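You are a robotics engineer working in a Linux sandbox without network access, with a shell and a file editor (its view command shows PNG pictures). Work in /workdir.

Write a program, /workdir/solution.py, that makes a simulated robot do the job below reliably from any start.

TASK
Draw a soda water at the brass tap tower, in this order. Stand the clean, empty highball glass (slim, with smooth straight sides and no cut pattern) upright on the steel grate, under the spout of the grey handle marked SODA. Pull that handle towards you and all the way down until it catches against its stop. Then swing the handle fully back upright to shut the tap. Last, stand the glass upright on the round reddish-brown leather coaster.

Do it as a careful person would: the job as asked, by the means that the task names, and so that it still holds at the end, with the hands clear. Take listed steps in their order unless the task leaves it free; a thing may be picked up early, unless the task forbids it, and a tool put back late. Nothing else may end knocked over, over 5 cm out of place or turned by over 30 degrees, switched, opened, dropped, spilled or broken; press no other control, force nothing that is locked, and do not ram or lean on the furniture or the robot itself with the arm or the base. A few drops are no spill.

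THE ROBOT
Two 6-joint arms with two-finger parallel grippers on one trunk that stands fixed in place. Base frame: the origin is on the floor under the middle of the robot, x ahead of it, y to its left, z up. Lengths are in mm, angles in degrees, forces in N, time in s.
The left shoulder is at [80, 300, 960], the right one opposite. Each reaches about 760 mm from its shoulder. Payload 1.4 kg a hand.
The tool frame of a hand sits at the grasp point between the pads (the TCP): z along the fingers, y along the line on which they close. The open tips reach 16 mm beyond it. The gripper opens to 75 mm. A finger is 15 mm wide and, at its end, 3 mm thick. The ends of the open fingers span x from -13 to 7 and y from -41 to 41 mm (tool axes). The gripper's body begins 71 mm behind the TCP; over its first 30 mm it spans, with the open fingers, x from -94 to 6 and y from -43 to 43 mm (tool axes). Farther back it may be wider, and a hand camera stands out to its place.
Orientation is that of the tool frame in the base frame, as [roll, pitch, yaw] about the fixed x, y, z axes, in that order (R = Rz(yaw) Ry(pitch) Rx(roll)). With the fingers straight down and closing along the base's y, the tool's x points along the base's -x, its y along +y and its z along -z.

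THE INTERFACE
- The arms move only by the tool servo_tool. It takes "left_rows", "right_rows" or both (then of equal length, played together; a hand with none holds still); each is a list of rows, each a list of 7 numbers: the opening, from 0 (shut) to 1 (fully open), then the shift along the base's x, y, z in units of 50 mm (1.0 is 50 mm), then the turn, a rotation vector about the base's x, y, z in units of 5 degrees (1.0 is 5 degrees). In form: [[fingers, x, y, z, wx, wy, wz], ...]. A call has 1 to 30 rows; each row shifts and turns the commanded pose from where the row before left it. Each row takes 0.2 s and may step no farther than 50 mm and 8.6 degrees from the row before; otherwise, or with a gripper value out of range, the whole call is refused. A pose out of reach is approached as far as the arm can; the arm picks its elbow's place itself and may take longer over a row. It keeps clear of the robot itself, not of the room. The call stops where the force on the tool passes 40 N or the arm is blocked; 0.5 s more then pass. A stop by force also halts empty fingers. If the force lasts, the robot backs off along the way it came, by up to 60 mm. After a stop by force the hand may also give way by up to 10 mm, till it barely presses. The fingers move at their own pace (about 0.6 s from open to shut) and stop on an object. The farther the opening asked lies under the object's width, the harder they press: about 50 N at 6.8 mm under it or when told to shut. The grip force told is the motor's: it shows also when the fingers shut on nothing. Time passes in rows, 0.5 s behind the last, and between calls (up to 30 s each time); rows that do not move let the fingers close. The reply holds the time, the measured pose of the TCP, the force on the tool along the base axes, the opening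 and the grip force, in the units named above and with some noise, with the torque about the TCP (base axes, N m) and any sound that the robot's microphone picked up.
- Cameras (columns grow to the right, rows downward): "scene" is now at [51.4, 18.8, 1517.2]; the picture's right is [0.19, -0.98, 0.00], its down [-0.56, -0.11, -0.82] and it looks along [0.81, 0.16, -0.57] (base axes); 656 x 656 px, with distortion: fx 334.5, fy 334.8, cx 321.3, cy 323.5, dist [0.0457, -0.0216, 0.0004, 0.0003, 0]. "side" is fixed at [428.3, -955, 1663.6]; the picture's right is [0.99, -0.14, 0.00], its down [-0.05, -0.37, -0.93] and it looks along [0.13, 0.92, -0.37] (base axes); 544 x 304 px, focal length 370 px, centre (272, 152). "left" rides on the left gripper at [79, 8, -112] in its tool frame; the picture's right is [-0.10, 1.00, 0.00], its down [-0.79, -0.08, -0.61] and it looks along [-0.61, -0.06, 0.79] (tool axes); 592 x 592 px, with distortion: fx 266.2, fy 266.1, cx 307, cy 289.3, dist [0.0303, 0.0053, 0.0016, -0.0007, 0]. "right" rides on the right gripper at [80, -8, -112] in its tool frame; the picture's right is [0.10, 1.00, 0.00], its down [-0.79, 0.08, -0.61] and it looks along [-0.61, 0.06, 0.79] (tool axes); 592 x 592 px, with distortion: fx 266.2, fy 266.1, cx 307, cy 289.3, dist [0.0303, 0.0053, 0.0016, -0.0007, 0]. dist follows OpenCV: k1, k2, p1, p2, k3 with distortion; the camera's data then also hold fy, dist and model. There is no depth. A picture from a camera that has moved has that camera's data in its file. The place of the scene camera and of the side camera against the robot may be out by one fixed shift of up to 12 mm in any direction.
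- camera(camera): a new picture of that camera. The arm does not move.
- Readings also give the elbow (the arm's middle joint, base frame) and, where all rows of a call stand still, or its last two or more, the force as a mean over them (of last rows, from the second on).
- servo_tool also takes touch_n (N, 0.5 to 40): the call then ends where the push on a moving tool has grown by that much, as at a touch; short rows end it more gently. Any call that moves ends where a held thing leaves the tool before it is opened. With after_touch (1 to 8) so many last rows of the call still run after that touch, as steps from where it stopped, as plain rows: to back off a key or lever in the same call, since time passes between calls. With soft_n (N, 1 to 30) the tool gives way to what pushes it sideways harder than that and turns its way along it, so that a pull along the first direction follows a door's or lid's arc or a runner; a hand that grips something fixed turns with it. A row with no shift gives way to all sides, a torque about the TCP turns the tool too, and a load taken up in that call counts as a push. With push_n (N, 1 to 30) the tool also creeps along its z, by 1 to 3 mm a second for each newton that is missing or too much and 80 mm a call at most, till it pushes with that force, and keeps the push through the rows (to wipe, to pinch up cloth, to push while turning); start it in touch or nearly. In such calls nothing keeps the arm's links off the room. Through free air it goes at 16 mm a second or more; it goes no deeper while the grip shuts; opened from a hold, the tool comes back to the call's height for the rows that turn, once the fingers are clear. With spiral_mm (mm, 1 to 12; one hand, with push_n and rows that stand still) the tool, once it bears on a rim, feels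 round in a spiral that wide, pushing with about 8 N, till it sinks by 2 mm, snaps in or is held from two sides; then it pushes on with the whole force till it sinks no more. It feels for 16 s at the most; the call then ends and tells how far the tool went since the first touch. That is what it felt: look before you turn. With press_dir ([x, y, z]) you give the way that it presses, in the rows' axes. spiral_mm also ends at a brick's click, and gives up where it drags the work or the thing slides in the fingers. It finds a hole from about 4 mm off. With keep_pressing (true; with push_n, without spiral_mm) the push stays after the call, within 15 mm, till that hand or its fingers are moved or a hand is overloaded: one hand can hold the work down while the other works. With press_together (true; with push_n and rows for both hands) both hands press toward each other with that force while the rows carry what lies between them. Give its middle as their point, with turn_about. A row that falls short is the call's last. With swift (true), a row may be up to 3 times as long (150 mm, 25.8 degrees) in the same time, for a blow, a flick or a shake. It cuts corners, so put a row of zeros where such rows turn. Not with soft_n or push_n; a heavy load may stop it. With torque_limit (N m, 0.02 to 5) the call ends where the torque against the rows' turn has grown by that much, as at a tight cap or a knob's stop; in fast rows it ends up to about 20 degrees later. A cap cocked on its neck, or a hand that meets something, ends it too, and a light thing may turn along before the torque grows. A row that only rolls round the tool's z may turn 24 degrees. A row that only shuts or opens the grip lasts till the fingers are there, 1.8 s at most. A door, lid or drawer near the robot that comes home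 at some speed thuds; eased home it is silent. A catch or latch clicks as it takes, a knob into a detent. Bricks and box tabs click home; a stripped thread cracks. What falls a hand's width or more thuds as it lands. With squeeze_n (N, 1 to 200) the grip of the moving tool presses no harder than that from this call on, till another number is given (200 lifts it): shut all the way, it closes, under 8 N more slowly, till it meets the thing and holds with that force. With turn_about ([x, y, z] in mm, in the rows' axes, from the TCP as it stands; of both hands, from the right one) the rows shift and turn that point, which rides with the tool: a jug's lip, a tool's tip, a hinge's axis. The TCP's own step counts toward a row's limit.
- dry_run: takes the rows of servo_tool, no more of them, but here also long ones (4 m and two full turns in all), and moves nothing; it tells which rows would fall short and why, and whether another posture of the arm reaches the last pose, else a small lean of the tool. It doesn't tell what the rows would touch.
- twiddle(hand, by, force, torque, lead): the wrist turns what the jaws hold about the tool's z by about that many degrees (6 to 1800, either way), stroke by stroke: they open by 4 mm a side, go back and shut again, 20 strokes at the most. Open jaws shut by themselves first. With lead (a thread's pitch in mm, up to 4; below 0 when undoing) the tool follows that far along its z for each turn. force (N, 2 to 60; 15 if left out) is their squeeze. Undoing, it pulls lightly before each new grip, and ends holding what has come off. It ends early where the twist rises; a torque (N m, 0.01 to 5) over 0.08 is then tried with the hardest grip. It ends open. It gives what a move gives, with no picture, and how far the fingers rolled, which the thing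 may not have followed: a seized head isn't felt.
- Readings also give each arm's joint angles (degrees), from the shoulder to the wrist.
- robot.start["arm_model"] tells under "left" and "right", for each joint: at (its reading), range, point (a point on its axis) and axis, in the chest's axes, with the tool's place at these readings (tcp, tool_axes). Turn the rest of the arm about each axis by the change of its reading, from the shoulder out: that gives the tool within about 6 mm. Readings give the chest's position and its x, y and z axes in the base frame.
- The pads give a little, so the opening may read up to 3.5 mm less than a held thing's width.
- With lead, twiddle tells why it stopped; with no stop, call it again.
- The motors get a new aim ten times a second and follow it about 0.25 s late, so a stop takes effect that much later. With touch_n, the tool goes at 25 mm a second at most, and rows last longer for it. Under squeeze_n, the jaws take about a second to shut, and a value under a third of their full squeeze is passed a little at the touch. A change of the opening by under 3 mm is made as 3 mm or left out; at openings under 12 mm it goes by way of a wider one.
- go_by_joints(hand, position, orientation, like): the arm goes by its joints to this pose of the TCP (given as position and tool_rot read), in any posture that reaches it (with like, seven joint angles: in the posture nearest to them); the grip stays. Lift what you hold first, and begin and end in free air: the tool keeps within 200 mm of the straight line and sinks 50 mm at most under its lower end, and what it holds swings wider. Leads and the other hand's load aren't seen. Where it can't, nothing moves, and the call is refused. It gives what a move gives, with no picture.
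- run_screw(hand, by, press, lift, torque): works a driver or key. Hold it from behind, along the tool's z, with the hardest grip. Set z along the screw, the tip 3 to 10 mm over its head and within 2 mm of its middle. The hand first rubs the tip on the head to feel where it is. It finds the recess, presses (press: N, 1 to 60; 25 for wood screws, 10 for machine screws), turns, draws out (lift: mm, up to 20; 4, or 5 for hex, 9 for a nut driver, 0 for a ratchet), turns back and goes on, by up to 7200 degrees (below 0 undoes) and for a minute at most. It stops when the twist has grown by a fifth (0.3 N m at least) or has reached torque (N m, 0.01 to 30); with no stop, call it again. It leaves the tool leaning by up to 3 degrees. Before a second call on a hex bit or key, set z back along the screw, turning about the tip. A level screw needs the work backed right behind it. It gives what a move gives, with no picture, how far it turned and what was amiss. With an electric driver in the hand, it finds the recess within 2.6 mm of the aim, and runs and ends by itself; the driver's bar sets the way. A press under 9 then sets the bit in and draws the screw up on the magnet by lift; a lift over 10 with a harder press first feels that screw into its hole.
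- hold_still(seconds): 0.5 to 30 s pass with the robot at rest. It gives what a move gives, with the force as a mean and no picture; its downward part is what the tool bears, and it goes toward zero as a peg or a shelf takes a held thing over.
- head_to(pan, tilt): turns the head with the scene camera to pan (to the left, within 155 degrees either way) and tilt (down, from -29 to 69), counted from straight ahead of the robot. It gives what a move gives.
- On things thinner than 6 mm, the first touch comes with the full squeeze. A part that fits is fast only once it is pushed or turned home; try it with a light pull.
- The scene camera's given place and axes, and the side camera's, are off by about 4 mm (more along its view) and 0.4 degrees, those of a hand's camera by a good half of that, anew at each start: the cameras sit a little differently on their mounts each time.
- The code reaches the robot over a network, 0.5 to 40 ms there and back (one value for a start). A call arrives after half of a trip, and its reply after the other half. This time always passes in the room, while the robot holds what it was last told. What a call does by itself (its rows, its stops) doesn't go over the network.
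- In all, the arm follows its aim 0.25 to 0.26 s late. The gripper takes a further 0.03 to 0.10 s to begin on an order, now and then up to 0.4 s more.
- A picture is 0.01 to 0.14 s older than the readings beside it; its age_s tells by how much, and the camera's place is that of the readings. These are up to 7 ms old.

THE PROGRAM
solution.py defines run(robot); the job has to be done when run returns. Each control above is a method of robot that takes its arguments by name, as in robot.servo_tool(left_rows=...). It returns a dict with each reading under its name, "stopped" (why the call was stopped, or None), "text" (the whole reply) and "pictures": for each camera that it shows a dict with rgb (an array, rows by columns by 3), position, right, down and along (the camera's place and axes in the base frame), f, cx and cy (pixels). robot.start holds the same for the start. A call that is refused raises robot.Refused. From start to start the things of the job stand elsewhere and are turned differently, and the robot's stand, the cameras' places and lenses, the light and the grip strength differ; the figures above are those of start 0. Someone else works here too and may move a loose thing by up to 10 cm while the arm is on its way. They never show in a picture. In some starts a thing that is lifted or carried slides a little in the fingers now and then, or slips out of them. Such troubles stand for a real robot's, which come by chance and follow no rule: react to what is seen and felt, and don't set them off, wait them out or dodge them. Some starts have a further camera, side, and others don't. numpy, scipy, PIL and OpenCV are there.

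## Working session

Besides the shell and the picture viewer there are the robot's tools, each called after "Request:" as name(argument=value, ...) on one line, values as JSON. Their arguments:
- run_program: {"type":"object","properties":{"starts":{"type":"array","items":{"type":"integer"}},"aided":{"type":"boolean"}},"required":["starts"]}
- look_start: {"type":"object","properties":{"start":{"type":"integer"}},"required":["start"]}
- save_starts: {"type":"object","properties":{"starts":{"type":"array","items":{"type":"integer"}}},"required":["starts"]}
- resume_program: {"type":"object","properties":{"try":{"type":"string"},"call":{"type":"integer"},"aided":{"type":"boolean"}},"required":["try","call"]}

Start 0 reads:
time_s: 0.0
left_position: [305.3, 300.5, 1032.8]
left_tool_rot: [-179.6, -0.1, -179.9]
left_wrist_force: [-0.5, -0.4, 0.8]
left_torque: [0.01, 0.01, 0.03]
left_grip_width: 75.0
left_finger_force: 0.1
left_joint angles: [-0.4, 4.9, 0.0, 87.5, 87.8, 89.6, -0.3]
left_elbow: [102.1, 300.1, 1223.1]
right_position: [236.4, -462.7, 1034.5]
right_tool_rot: [-179.5, -0.1, 179.7]
right_wrist_force: [0.0, 0.1, 0.1]
right_torque: [0.02, 0.01, 0.02]
right_grip_width: 75.0
right_finger_force: 0.0
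right_joint angles: [-36.2, 1.3, 0.0, 90.8, 87.6, 90.5, -35.9]
right_elbow: [80.9, -315.1, 1224.0]
chest position: [0.1, -0.0, 960.1]
chest axes: [[1.0, 0.0, 0.0], [0.0, 1.0, 0.0], [0.0, 0.0, 1.0]]
head pan, tilt: [10.9, 34.4]
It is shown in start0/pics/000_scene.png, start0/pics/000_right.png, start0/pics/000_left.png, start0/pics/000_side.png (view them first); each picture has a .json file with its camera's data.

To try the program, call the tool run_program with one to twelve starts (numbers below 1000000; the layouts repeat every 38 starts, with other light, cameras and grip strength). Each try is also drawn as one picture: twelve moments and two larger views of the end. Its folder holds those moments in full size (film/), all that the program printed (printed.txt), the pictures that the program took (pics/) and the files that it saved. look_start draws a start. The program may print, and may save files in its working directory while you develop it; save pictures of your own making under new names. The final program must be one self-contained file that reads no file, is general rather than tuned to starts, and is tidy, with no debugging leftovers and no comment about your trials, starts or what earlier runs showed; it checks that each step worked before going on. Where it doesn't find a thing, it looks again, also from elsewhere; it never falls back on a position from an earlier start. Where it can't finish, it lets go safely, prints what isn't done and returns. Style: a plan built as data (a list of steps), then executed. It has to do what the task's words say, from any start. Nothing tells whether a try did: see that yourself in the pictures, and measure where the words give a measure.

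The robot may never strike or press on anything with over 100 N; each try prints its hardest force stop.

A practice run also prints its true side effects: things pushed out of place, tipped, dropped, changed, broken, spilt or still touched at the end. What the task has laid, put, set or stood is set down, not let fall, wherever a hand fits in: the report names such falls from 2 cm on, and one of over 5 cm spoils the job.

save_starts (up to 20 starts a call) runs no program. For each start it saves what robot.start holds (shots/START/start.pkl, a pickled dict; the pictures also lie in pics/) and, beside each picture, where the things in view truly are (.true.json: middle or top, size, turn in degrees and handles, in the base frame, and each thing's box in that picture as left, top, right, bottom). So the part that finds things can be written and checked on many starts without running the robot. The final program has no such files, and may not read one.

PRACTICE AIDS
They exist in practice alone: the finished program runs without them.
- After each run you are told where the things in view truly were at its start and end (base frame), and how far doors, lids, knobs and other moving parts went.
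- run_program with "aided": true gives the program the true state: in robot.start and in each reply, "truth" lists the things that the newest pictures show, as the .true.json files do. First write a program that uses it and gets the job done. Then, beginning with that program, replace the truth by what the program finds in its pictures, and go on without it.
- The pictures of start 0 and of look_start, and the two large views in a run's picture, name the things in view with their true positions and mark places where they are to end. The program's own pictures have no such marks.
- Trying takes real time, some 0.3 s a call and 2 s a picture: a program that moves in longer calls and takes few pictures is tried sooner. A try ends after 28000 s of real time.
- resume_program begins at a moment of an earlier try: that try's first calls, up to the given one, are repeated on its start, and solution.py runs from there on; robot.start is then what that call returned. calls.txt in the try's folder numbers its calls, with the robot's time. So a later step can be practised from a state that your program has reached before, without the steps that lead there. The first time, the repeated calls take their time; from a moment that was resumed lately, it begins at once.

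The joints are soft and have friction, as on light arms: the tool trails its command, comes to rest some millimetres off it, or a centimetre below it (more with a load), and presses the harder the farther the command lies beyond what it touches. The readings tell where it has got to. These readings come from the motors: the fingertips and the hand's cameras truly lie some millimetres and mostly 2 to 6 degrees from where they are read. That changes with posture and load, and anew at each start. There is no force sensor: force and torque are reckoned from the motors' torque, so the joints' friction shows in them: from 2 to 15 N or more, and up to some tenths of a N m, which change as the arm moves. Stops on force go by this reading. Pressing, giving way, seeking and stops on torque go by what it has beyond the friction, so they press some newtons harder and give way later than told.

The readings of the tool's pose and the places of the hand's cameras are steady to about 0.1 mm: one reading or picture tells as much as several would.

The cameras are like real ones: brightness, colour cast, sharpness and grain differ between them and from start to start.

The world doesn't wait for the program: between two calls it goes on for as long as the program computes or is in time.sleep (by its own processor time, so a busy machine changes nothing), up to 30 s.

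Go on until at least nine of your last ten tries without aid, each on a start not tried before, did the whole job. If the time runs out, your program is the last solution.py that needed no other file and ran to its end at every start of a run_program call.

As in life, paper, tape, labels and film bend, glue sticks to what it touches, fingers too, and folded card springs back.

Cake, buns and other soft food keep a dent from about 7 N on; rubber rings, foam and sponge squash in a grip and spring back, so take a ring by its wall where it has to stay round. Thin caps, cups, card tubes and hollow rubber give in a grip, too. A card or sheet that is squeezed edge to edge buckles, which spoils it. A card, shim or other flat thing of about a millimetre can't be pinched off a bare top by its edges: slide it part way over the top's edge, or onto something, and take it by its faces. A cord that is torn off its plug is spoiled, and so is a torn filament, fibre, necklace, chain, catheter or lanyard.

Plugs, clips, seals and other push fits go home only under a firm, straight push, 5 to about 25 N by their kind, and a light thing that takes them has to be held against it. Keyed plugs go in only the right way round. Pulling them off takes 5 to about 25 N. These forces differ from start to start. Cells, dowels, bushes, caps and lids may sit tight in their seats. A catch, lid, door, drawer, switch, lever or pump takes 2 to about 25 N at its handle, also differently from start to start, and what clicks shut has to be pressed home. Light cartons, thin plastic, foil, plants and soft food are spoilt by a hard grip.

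```bash
cd /workdir; ls -laR . | head -50; for f in start0/pics/*.json; do echo $f; cat $f; echo; done
```

```text
.:
total 16
drwxr-xr-x  4 agent agent 4096 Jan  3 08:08 .
drwxr-xr-x 22 root  root  4096 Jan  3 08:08 ..
drwxr-xr-x  2 agent agent 4096 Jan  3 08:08 pics
drwxr-xr-x  3 agent agent 4096 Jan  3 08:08 start0

./pics:
total 8
drwxr-xr-x 2 agent agent 4096 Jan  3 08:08 .
drwxr-xr-x 4 agent agent 4096 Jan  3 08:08 ..

./start0:
total 12
drwxr-xr-x 3 agent agent 4096 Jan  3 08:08 .
drwxr-xr-x 4 agent agent 4096 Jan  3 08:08 ..
drwxr-xr-x 2 agent agent 4096 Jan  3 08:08 pics

./start0/pics:
total 1744
drwxr-xr-x 2 agent agent   4096 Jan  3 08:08 .
drwxr-xr-x 3 agent agent   4096 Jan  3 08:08 ..
-rw-r--r-- 1 agent agent    274 Jan  1  1970 000_left.json
-rw-r--r-- 1 agent agent 395701 Jan  1  1970 000_left.png
-rw-r--r-- 1 agent agent    276 Jan  1  1970 000_right.json
-rw-r--r-- 1 agent agent 413042 Jan  1  1970 000_right.png
-rw-r--r-- 1 agent agent    272 Jan  1  1970 000_scene.json
-rw-r--r-- 1 agent agent 628998 Jan  1  1970 000_scene.png
-rw-r--r-- 1 agent agent    196 Jan  1  1970 000_side.json
-rw-r--r-- 1 agent agent 318270 Jan  1  1970 000_side.png
start0/pics/000_left.json
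{"position": [224.5, 309.5, 1145.9], "right": [0.0953, 0.9954, -0.007], "down": [0.7878, -0.0712, 0.6118], "along": [0.6086, -0.0638, -0.791], "f": 266.2, "cx": 307.0, "cy": 289.3, "fy": 266.1, "dist": [0.0303, 0.0053, 0.0016, -0.0007, 0], "model": "radial", "age_s": 0.019}
start0/pics/000_right.json
{"position": [157.9, -469.8, 1146.6], "right": [-0.0914, 0.9958, -0.0078], "down": [0.7883, 0.0771, 0.6103], "along": [0.6084, 0.0496, -0.7921], "f": 266.2, "cx": 307.0, "cy": 289.3, "fy": 266.1, "dist": [0.0303, 0.0053, 0.0016, -0.0007, 0], "model": "radial", "age_s": 0.034}
start0/pics/000_scene.json
{"position": [51.4, 18.8, 1517.2], "right": [0.1898, -0.9818, 0.0], "down": [-0.5551, -0.1073, -0.8248], "along": [0.8098, 0.1565, -0.5654], "f": 334.5, "cx": 321.3, "cy": 323.5, "fy": 334.8, "dist": [0.0457, -0.0216, 0.0004, 0.0003, 0], "model": "radial", "age_s": 0.018}
start0/pics/000_side.json
{"position": [428.3, -955.0, 1663.6], "right": [0.9907, -0.136, 0.0], "down": [-0.0504, -0.3672, -0.9288], "along": [0.1263, 0.9202, -0.3706], "f": 370.5, "cx": 272.0, "cy": 152.0, "age_s": 0.013}
```

View /workdir/start0/pics/000_scene.png

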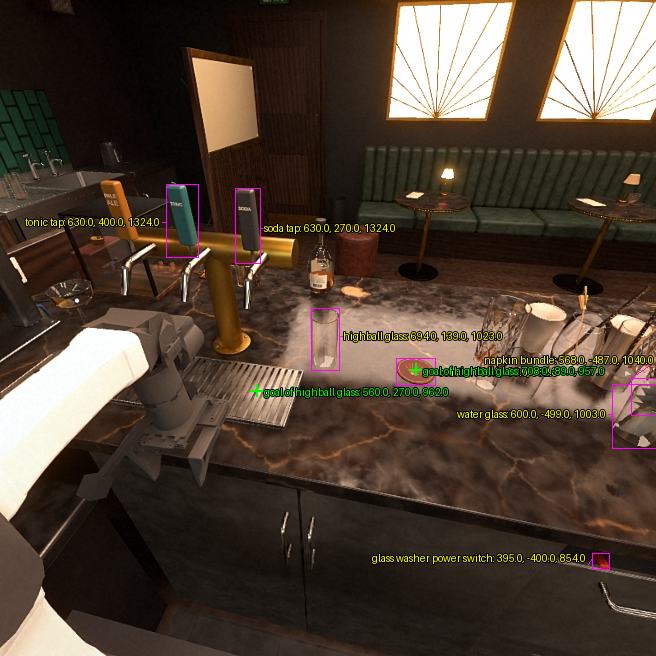

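View /workdir/start0/pics/000_right.png

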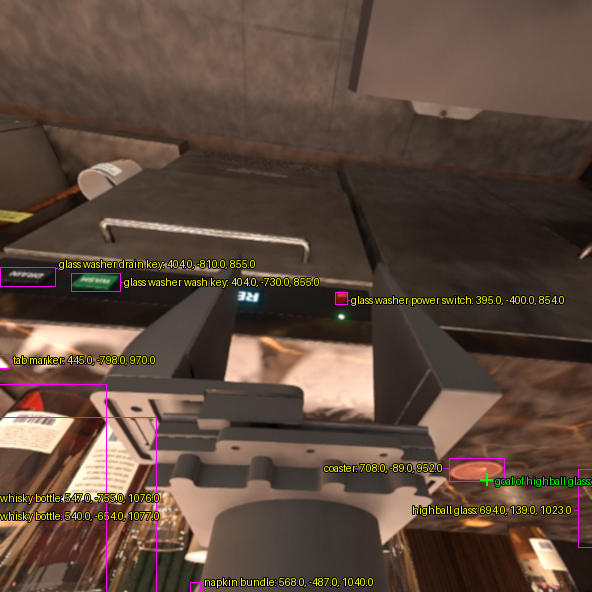

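View /workdir/start0/pics/000_left.png

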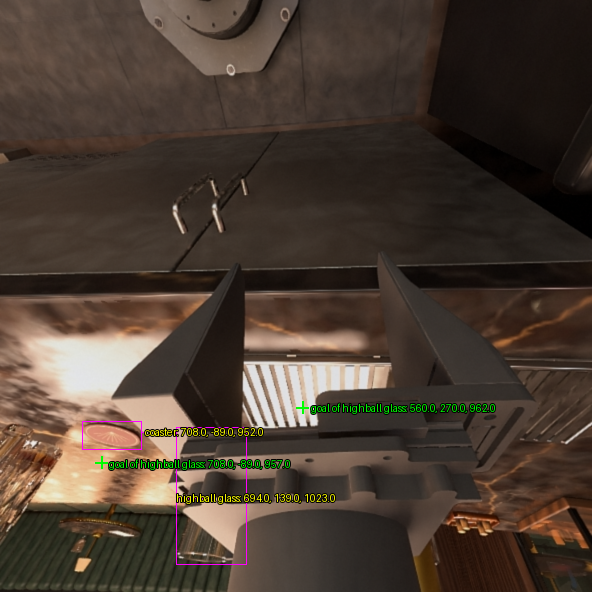

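View /workdir/start0/pics/000_side.png

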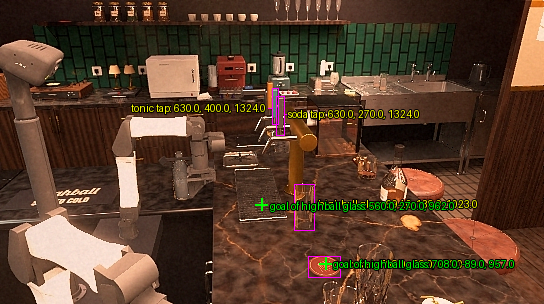

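Request:
save_starts(starts=[0,1,2,3,4,5,6,7,8,9,10,11,12,13,14,15,16,17,18,19])

```text
shots/0: start.pkl, pics/000_scene.true.json, pics/000_right.true.json, pics/000_left.true.json, pics/000_side.true.json
shots/1: start.pkl, pics/000_scene.true.json, pics/000_right.true.json, pics/000_left.true.json, pics/000_side.true.json
shots/2: start.pkl, pics/000_scene.true.json, pics/000_right.true.json, pics/000_left.true.json, pics/000_side.true.json
shots/3: start.pkl, pics/000_scene.true.json, pics/000_right.true.json, pics/000_left.true.json, pics/000_side.true.json
shots/4: start.pkl, pics/000_scene.true.json, pics/000_right.true.json, pics/000_left.true.json, pics/000_side.true.json
shots/5: start.pkl, pics/000_scene.true.json, pics/000_right.true.json, pics/000_left.true.json, pics/000_side.true.json
shots/6: start.pkl, pics/000_scene.true.json, pics/000_right.true.json, pics/000_left.true.json, pics/000_side.true.json
shots/7: start.pkl, pics/000_scene.true.json, pics/000_right.true.json, pics/000_left.true.json, pics/000_side.true.json
shots/8: start.pkl, pics/000_scene.true.json, pics/000_right.true.json, pics/000_left.true.json, pics/000_side.true.json
shots/9: start.pkl, pics/000_scene.true.json, pics/000_right.true.json, pics/000_left.true.json, pics/000_side.true.json
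shots/10: start.pkl, pics/000_scene.true.json, pics/000_right.true.json, pics/000_left.true.json, pics/000_side.true.json
shots/11: start.pkl, pics/000_scene.true.json, pics/000_right.true.json, pics/000_left.true.json, pics/000_side.true.json
shots/12: start.pkl, pics/000_scene.true.json, pics/000_right.true.json, pics/000_left.true.json, pics/000_side.true.json
shots/13: start.pkl, pics/000_scene.true.json, pics/000_right.true.json, pics/000_left.true.json, pics/000_side.true.json
shots/14: start.pkl, pics/000_scene.true.json, pics/000_right.true.json, pics/000_left.true.json, pics/000_side.true.json
shots/15: start.pkl, pics/000_scene.true.json, pics/000_right.true.json, pics/000_left.true.json, pics/000_side.true.json
shots/16: start.pkl, pics/000_scene.true.json, pics/000_right.true.json, pics/000_left.true.json, pics/000_side.true.json
shots/17: start.pkl, pics/000_scene.true.json, pics/000_right.true.json, pics/000_left.true.json, pics/000_side.true.json
shots/18: start.pkl, pics/000_scene.true.json, pics/000_right.true.json, pics/000_left.true.json, pics/000_side.true.json
shots/19: start.pkl, pics/000_scene.true.json, pics/000_right.true.json, pics/000_left.true.json, pics/000_side.true.json
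```

```bash
cd /workdir; nproc; free -g; python3 -c "import sys,numpy,scipy,cv2,PIL;print(sys.version,numpy.__version__,scipy.__version__,cv2.__version__,PIL.__version__)"; pip list 2>/dev/null | head -80
```

```text
2
               total        used        free      shared  buff/cache   available
Mem:               3           0           3           0           0           3
Swap:              0           0           0
3.13.15 (main, Aug  5 2026, 12:25:43) [GCC 15.3.0] 2.3.5 1.16.1 4.12.0 12.3.0
```

```bash
cd /workdir; ls -la shots/0 shots/0/pics; cat shots/0/pics/000_scene.true.json; echo; python3 -c "
import pickle
d=pickle.load(open('shots/0/start.pkl','rb'))
for k,v in d.items():
    if k=='pictures':
        for c,p in v.items(): print(c,{a:(b if a!='rgb' else b.shape) for a,b in p.items()})
    else: print(k,':',v)
"
```

```text
shots/0:
total 3820
drwxr-xr-x  3 agent agent    4096 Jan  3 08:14 .
drwxr-xr-x 22 agent agent    4096 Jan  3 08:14 ..
drwxr-xr-x  2 agent agent    4096 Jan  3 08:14 pics
-rw-r--r--  1 agent agent 3895334 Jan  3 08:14 start.pkl

shots/0/pics:
total 1804
drwxr-xr-x 2 agent agent   4096 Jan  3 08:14 .
drwxr-xr-x 3 agent agent   4096 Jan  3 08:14 ..
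-rw-r--r-- 1 agent agent    274 Jan  1  1970 000_left.json
-rw-r--r-- 1 agent agent 411876 Jan  1  1970 000_left.png
-rw-r--r-- 1 agent agent   2210 Jan  1  1970 000_left.true.json
-rw-r--r-- 1 agent agent    276 Jan  1  1970 000_right.json
-rw-r--r-- 1 agent agent 415424 Jan  1  1970 000_right.png
-rw-r--r-- 1 agent agent   2407 Jan  1  1970 000_right.true.json
-rw-r--r-- 1 agent agent    272 Jan  1  1970 000_scene.json
-rw-r--r-- 1 agent agent 645585 Jan  1  1970 000_scene.png
-rw-r--r-- 1 agent agent   2356 Jan  1  1970 000_scene.true.json
-rw-r--r-- 1 agent agent    196 Jan  1  1970 000_side.json
-rw-r--r-- 1 agent agent 324335 Jan  1  1970 000_side.png
-rw-r--r-- 1 agent agent   2267 Jan  1  1970 000_side.true.json
{"time_s": 0.0, "things": [{"name": "highball glass", "centre": [694.0, 139.0, 1023.0], "size": [66.0, 63.0, 145.0], "yaw": -174.0, "tilt": 0, "foot_top_z": [950.0, 1095.0], "box": [311, 308, 339, 370]}, {"name": "soda tap stand", "top": [560.0, 270.0, 962.0], "size": [100.0, 110.0], "yaw": -90.0}, {"name": "soda tap", "centre": [630.0, 270.0, 1324.0], "handles": [[630.0, 270.0, 1340.0]], "moves": "turns", "axis": [0.0, -1.0, 0.0], "pivot": [630.0, 270.0, 1242.0], "now": 0.0, "shut_open": [0.0, 40.0], "box": [235, 188, 260, 263]}, {"name": "coaster", "centre": [708.0, -89.0, 952.0], "size": [94.0, 94.0, 4.0], "yaw": -118.0, "tilt": 0, "foot_top_z": [950.0, 954.0], "box": [396, 358, 435, 385]}, {"name": "glass washer power switch", "centre": [395.0, -400.0, 854.0], "handles": [[389.0, -400.0, 856.0]], "moves": "turns", "axis": [0.0, 1.0, 0.0], "pivot": [407.0, -400.0, 850.0], "now": 36.0, "shut_open": [0.0, 36.0], "box": [592, 553, 609, 569]}, {"name": "napkin bundle", "centre": [568.0, -487.0, 1040.0], "size": [127.0, 62.0, 181.0], "yaw": 70.0, "tilt": 19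, "foot_top_z": [944.0, 1136.0], "box": [631, 378, 665, 415]}, {"name": "whisky bottle", "centre": [540.0, -654.0, 1077.0], "size": [82.0, 82.0, 255.0], "yaw": 78.0, "tilt": 0, "foot_top_z": [950.0, 1205.0]}, {"name": "glass washer wash key", "centre": [404.0, -730.0, 855.0], "handles": [[401.0, -730.0, 855.0]], "moves": "slides", "axis": [1.0, 0.0, 0.0], "now": -0.0, "shut_open": [0.0, 3.0]}, {"name": "water glass", "centre": [600.0, -499.0, 1003.0], "size": [74.0, 70.0, 105.0], "yaw": 90.0, "tilt": 0, "foot_top_z": [950.0, 1055.0], "box": [612, 384, 665, 448]}, {"name": "tab marker", "centre": [445.0, -798.0, 970.0], "size": [32.0, 24.0, 40.0], "yaw": 90.0, "tilt": 0, "foot_top_z": [950.0, 990.0]}, {"name": "glass washer drain key", "centre": [404.0, -810.0, 855.0], "handles": [[401.0, -810.0, 855.0]], "moves": "slides", "axis": [1.0, 0.0, 0.0], "now": -0.0, "shut_open": [0.0, 3.0]}, {"name": "whisky bottle", "centre": [547.0, -755.0, 1076.0], "size": [103.0, 103.0, 252.0], "yaw": 80.0, "tilt": 0, "foot_top_z": [950.0, 1202.0]}, {"name": "tonic tap", "centre": [630.0, 400.0, 1324.0], "handles": [[630.0, 400.0, 1340.0]], "moves": "turns", "axis": [0.0, -1.0, 0.0], "pivot": [630.0, 400.0, 1242.0], "now": 0.0, "shut_open": [0.0, 40.0], "box": [166, 184, 198, 257]}]}
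stopped : None
text : time_s: 0.0
left_position: [305.3, 300.5, 1032.8]
left_tool_rot: [-179.6, -0.1, -179.9]
left_wrist_force: [-0.5, -0.4, 0.8]
left_torque: [0.01, 0.01, 0.03]
left_grip_width: 75.0
left_finger_force: 0.1
left_joint angles: [-0.4, 4.9, 0.0, 87.5, 87.8, 89.6, -0.3]
left_elbow: [102.1, 300.1, 1223.1]
right_position: [236.4, -462.7, 1034.5]
right_tool_rot: [-179.5, -0.1, 179.7]
right_wrist_force: [0.0, 0.1, 0.1]
right_torque: [0.02, 0.01, 0.02]
right_grip_width: 75.0
right_finger_force: 0.0
right_joint angles: [-36.2, 1.3, 0.0, 90.8, 87.6, 90.5, -35.9]
right_elbow: [80.9, -315.1, 1224.0]
chest position: [0.1, -0.0, 960.1]
chest axes: [[1.0, 0.0, 0.0], [0.0, 1.0, 0.0], [0.0, 0.0, 1.0]]
head pan, tilt: [10.9, 34.4]
time_s : 0.0
left_position : [305.3, 300.5, 1032.8]
left_tool_rot : [-179.6, -0.1, -179.9]
left_wrist_force : [-0.5, -0.4, 0.8]
left_torque : [0.01, 0.01, 0.03]
left_grip_width : 75.0
left_finger_force : 0.1
left_joint angles : [-0.4, 4.9, 0.0, 87.5, 87.8, 89.6, -0.3]
left_elbow : [102.1, 300.1, 1223.1]
right_position : [236.4, -462.7, 1034.5]
right_tool_rot : [-179.5, -0.1, 179.7]
right_wrist_force : [0.0, 0.1, 0.1]
right_torque : [0.02, 0.01, 0.02]
right_grip_width : 75.0
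right_finger_force : 0.0
right_joint angles : [-36.2, 1.3, 0.0, 90.8, 87.6, 90.5, -35.9]
right_elbow : [80.9, -315.1, 1224.0]
chest position : [0.1, -0.0, 960.1]
chest axes : [[1.0, 0.0, 0.0], [0.0, 1.0, 0.0], [0.0, 0.0, 1.0]]
head pan, tilt : [10.9, 34.4]
scene {'position': array([  51.4,   18.8, 1517.2]), 'right': array([ 0.1898, -0.9818,  0.    ]), 'down': array([-0.5551, -0.1073, -0.8248]), 'along': array([ 0.8098,  0.1565, -0.5654]), 'f': 334.5, 'cx': 321.3, 'cy': 323.5, 'fy': 334.8, 'dist': array([ 0.0457, -0.0216,  0.0004,  0.0003,  0.    ]), 'model': 'radial', 'age_s': 0.018, 'rgb': (656, 656, 3)}
right {'position': array([ 157.9, -469.8, 1146.6]), 'right': array([-0.0914,  0.9958, -0.0078]), 'down': array([0.7883, 0.0771, 0.6103]), 'along': array([ 0.6084,  0.0496, -0.7921]), 'f': 266.2, 'cx': 307.0, 'cy': 289.3, 'fy': 266.1, 'dist': array([ 0.0303,  0.0053,  0.0016, -0.0007,  0.    ]), 'model': 'radial', 'age_s': 0.034, 'rgb': (592, 592, 3)}
left {'position': array([ 224.5,  309.5, 1145.9]), 'right': array([ 0.0953,  0.9954, -0.007 ]), 'down': array([ 0.7878, -0.0712,  0.6118]), 'along': array([ 0.6086, -0.0638, -0.791 ]), 'f': 266.2, 'cx': 307.0, 'cy': 289.3, 'fy': 266.1, 'dist': array([ 0.0303,  0.0053,  0.0016, -0.0007,  0.    ]), 'model': 'radial', 'age_s': 0.019, 'rgb': (592, 592, 3)}
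side {'position': array([ 428.3, -955. , 1663.6]), 'right': array([ 0.9907, -0.136 ,  0.    ]), 'down': array([-0.0504, -0.3672, -0.9288]), 'along': array([ 0.1263,  0.9202, -0.3706]), 'f': 370.5, 'cx': 272.0, 'cy': 152.0, 'age_s': 0.013, 'rgb': (304, 544, 3)}
arm_model : {'left': {'at': [-0.38, 4.86, 0.0, 87.46, 87.76, 89.55, -0.26], 'range': [[-148.0, 173.0], [-88.0, 118.0], [0.0, 0.0], [2.0, 175.0], [-88.0, 88.0], [2.0, 178.0], [-118.0, 118.0]], 'point': [[60.0, 300.0, -40.9], [80.0, 300.1, 0.0], [80.0, 300.1, 0.0], [102.4, 300.3, 263.1], [349.6, 301.9, 313.1], [389.0, 302.2, 239.0], [349.4, 301.6, 203.8]], 'axis': [[0.0, 0.0, -1.0], [-0.0065, 1.0, 0.0], [0.0, 0.0, 0.0], [-0.0065, 1.0, 0.0], [-0.0065, 1.0, 0.0], [1.0, 0.0065, -0.0015], [0.0015, 0.0078, 1.0]], 'slides': [False, False, False, False, False, False, False], 'tcp': [305.2, 300.5, 72.8], 'tool_axes': [[-1.0, -0.0021, 0.0015], [-0.0021, 1.0, -0.0078], [-0.0015, -0.0078, -1.0]]}, 'right': {'at': [-36.2, 1.34, 0.0, 90.84, 87.62, 90.48, -35.86], 'range': [[-148.0, 173.0], [-88.0, 118.0], [0.0, 0.0], [2.0, 175.0], [-88.0, 88.0], [2.0, 178.0], [-118.0, 118.0]], 'point': [[60.0, -300.0, -40.9], [76.2, -311.8, 0.0], [76.2, -311.8, 0.0], [81.1, -315.4, 263.9], [280.5, -461.4, 314.6], [312.6, -484.9, 240.7], [280.6, -461.9, 205.3]], 'axis': [[0.0, 0.0, 1.0], [0.5907, 0.8069, 0.0], [0.0, 0.0, 0.0], [0.5907, 0.8069, 0.0], [0.5907, 0.8069, 0.0], [-0.8069, 0.5907, -0.0035], [-0.0021, -0.0089, -1.0]], 'slides': [False, False, False, False, False, False, False], 'tcp': [236.4, -462.8, 74.4], 'tool_axes': [[-1.0, 0.006, 0.002], [0.006, 0.9999, -0.0089], [-0.0021, -0.0089, -1.0]]}}
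```

Request:
save_starts(starts=[20,21,22,23,24,25,26,27,28,29,30,31,32,33,34,35,36,37])

```text
shots/20: start.pkl, pics/000_scene.true.json, pics/000_right.true.json, pics/000_left.true.json, pics/000_side.true.json
shots/21: start.pkl, pics/000_scene.true.json, pics/000_right.true.json, pics/000_left.true.json, pics/000_side.true.json
shots/22: start.pkl, pics/000_scene.true.json, pics/000_right.true.json, pics/000_left.true.json, pics/000_side.true.json
shots/23: start.pkl, pics/000_scene.true.json, pics/000_right.true.json, pics/000_left.true.json, pics/000_side.true.json
shots/24: start.pkl, pics/000_scene.true.json, pics/000_right.true.json, pics/000_left.true.json, pics/000_side.true.json
shots/25: start.pkl, pics/000_scene.true.json, pics/000_right.true.json, pics/000_left.true.json, pics/000_side.true.json
shots/26: start.pkl, pics/000_scene.true.json, pics/000_right.true.json, pics/000_left.true.json, pics/000_side.true.json
shots/27: start.pkl, pics/000_scene.true.json, pics/000_right.true.json, pics/000_left.true.json, pics/000_side.true.json
shots/28: start.pkl, pics/000_scene.true.json, pics/000_right.true.json, pics/000_left.true.json, pics/000_side.true.json
shots/29: start.pkl, pics/000_scene.true.json, pics/000_right.true.json, pics/000_left.true.json, pics/000_side.true.json
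shots/30: start.pkl, pics/000_scene.true.json, pics/000_right.true.json, pics/000_left.true.json, pics/000_side.true.json
shots/31: start.pkl, pics/000_scene.true.json, pics/000_right.true.json, pics/000_left.true.json, pics/000_side.true.json
shots/32: start.pkl, pics/000_scene.true.json, pics/000_right.true.json, pics/000_left.true.json, pics/000_side.true.json
shots/33: start.pkl, pics/000_scene.true.json, pics/000_right.true.json, pics/000_left.true.json, pics/000_side.true.json
shots/34: start.pkl, pics/000_scene.true.json, pics/000_right.true.json, pics/000_left.true.json, pics/000_side.true.json
shots/35: start.pkl, pics/000_scene.true.json, pics/000_right.true.json, pics/000_left.true.json, pics/000_side.true.json
shots/36: start.pkl, pics/000_scene.true.json, pics/000_right.true.json, pics/000_left.true.json, pics/000_side.true.json
shots/37: start.pkl, pics/000_scene.true.json, pics/000_right.true.json, pics/000_left.true.json, pics/000_side.true.json
```

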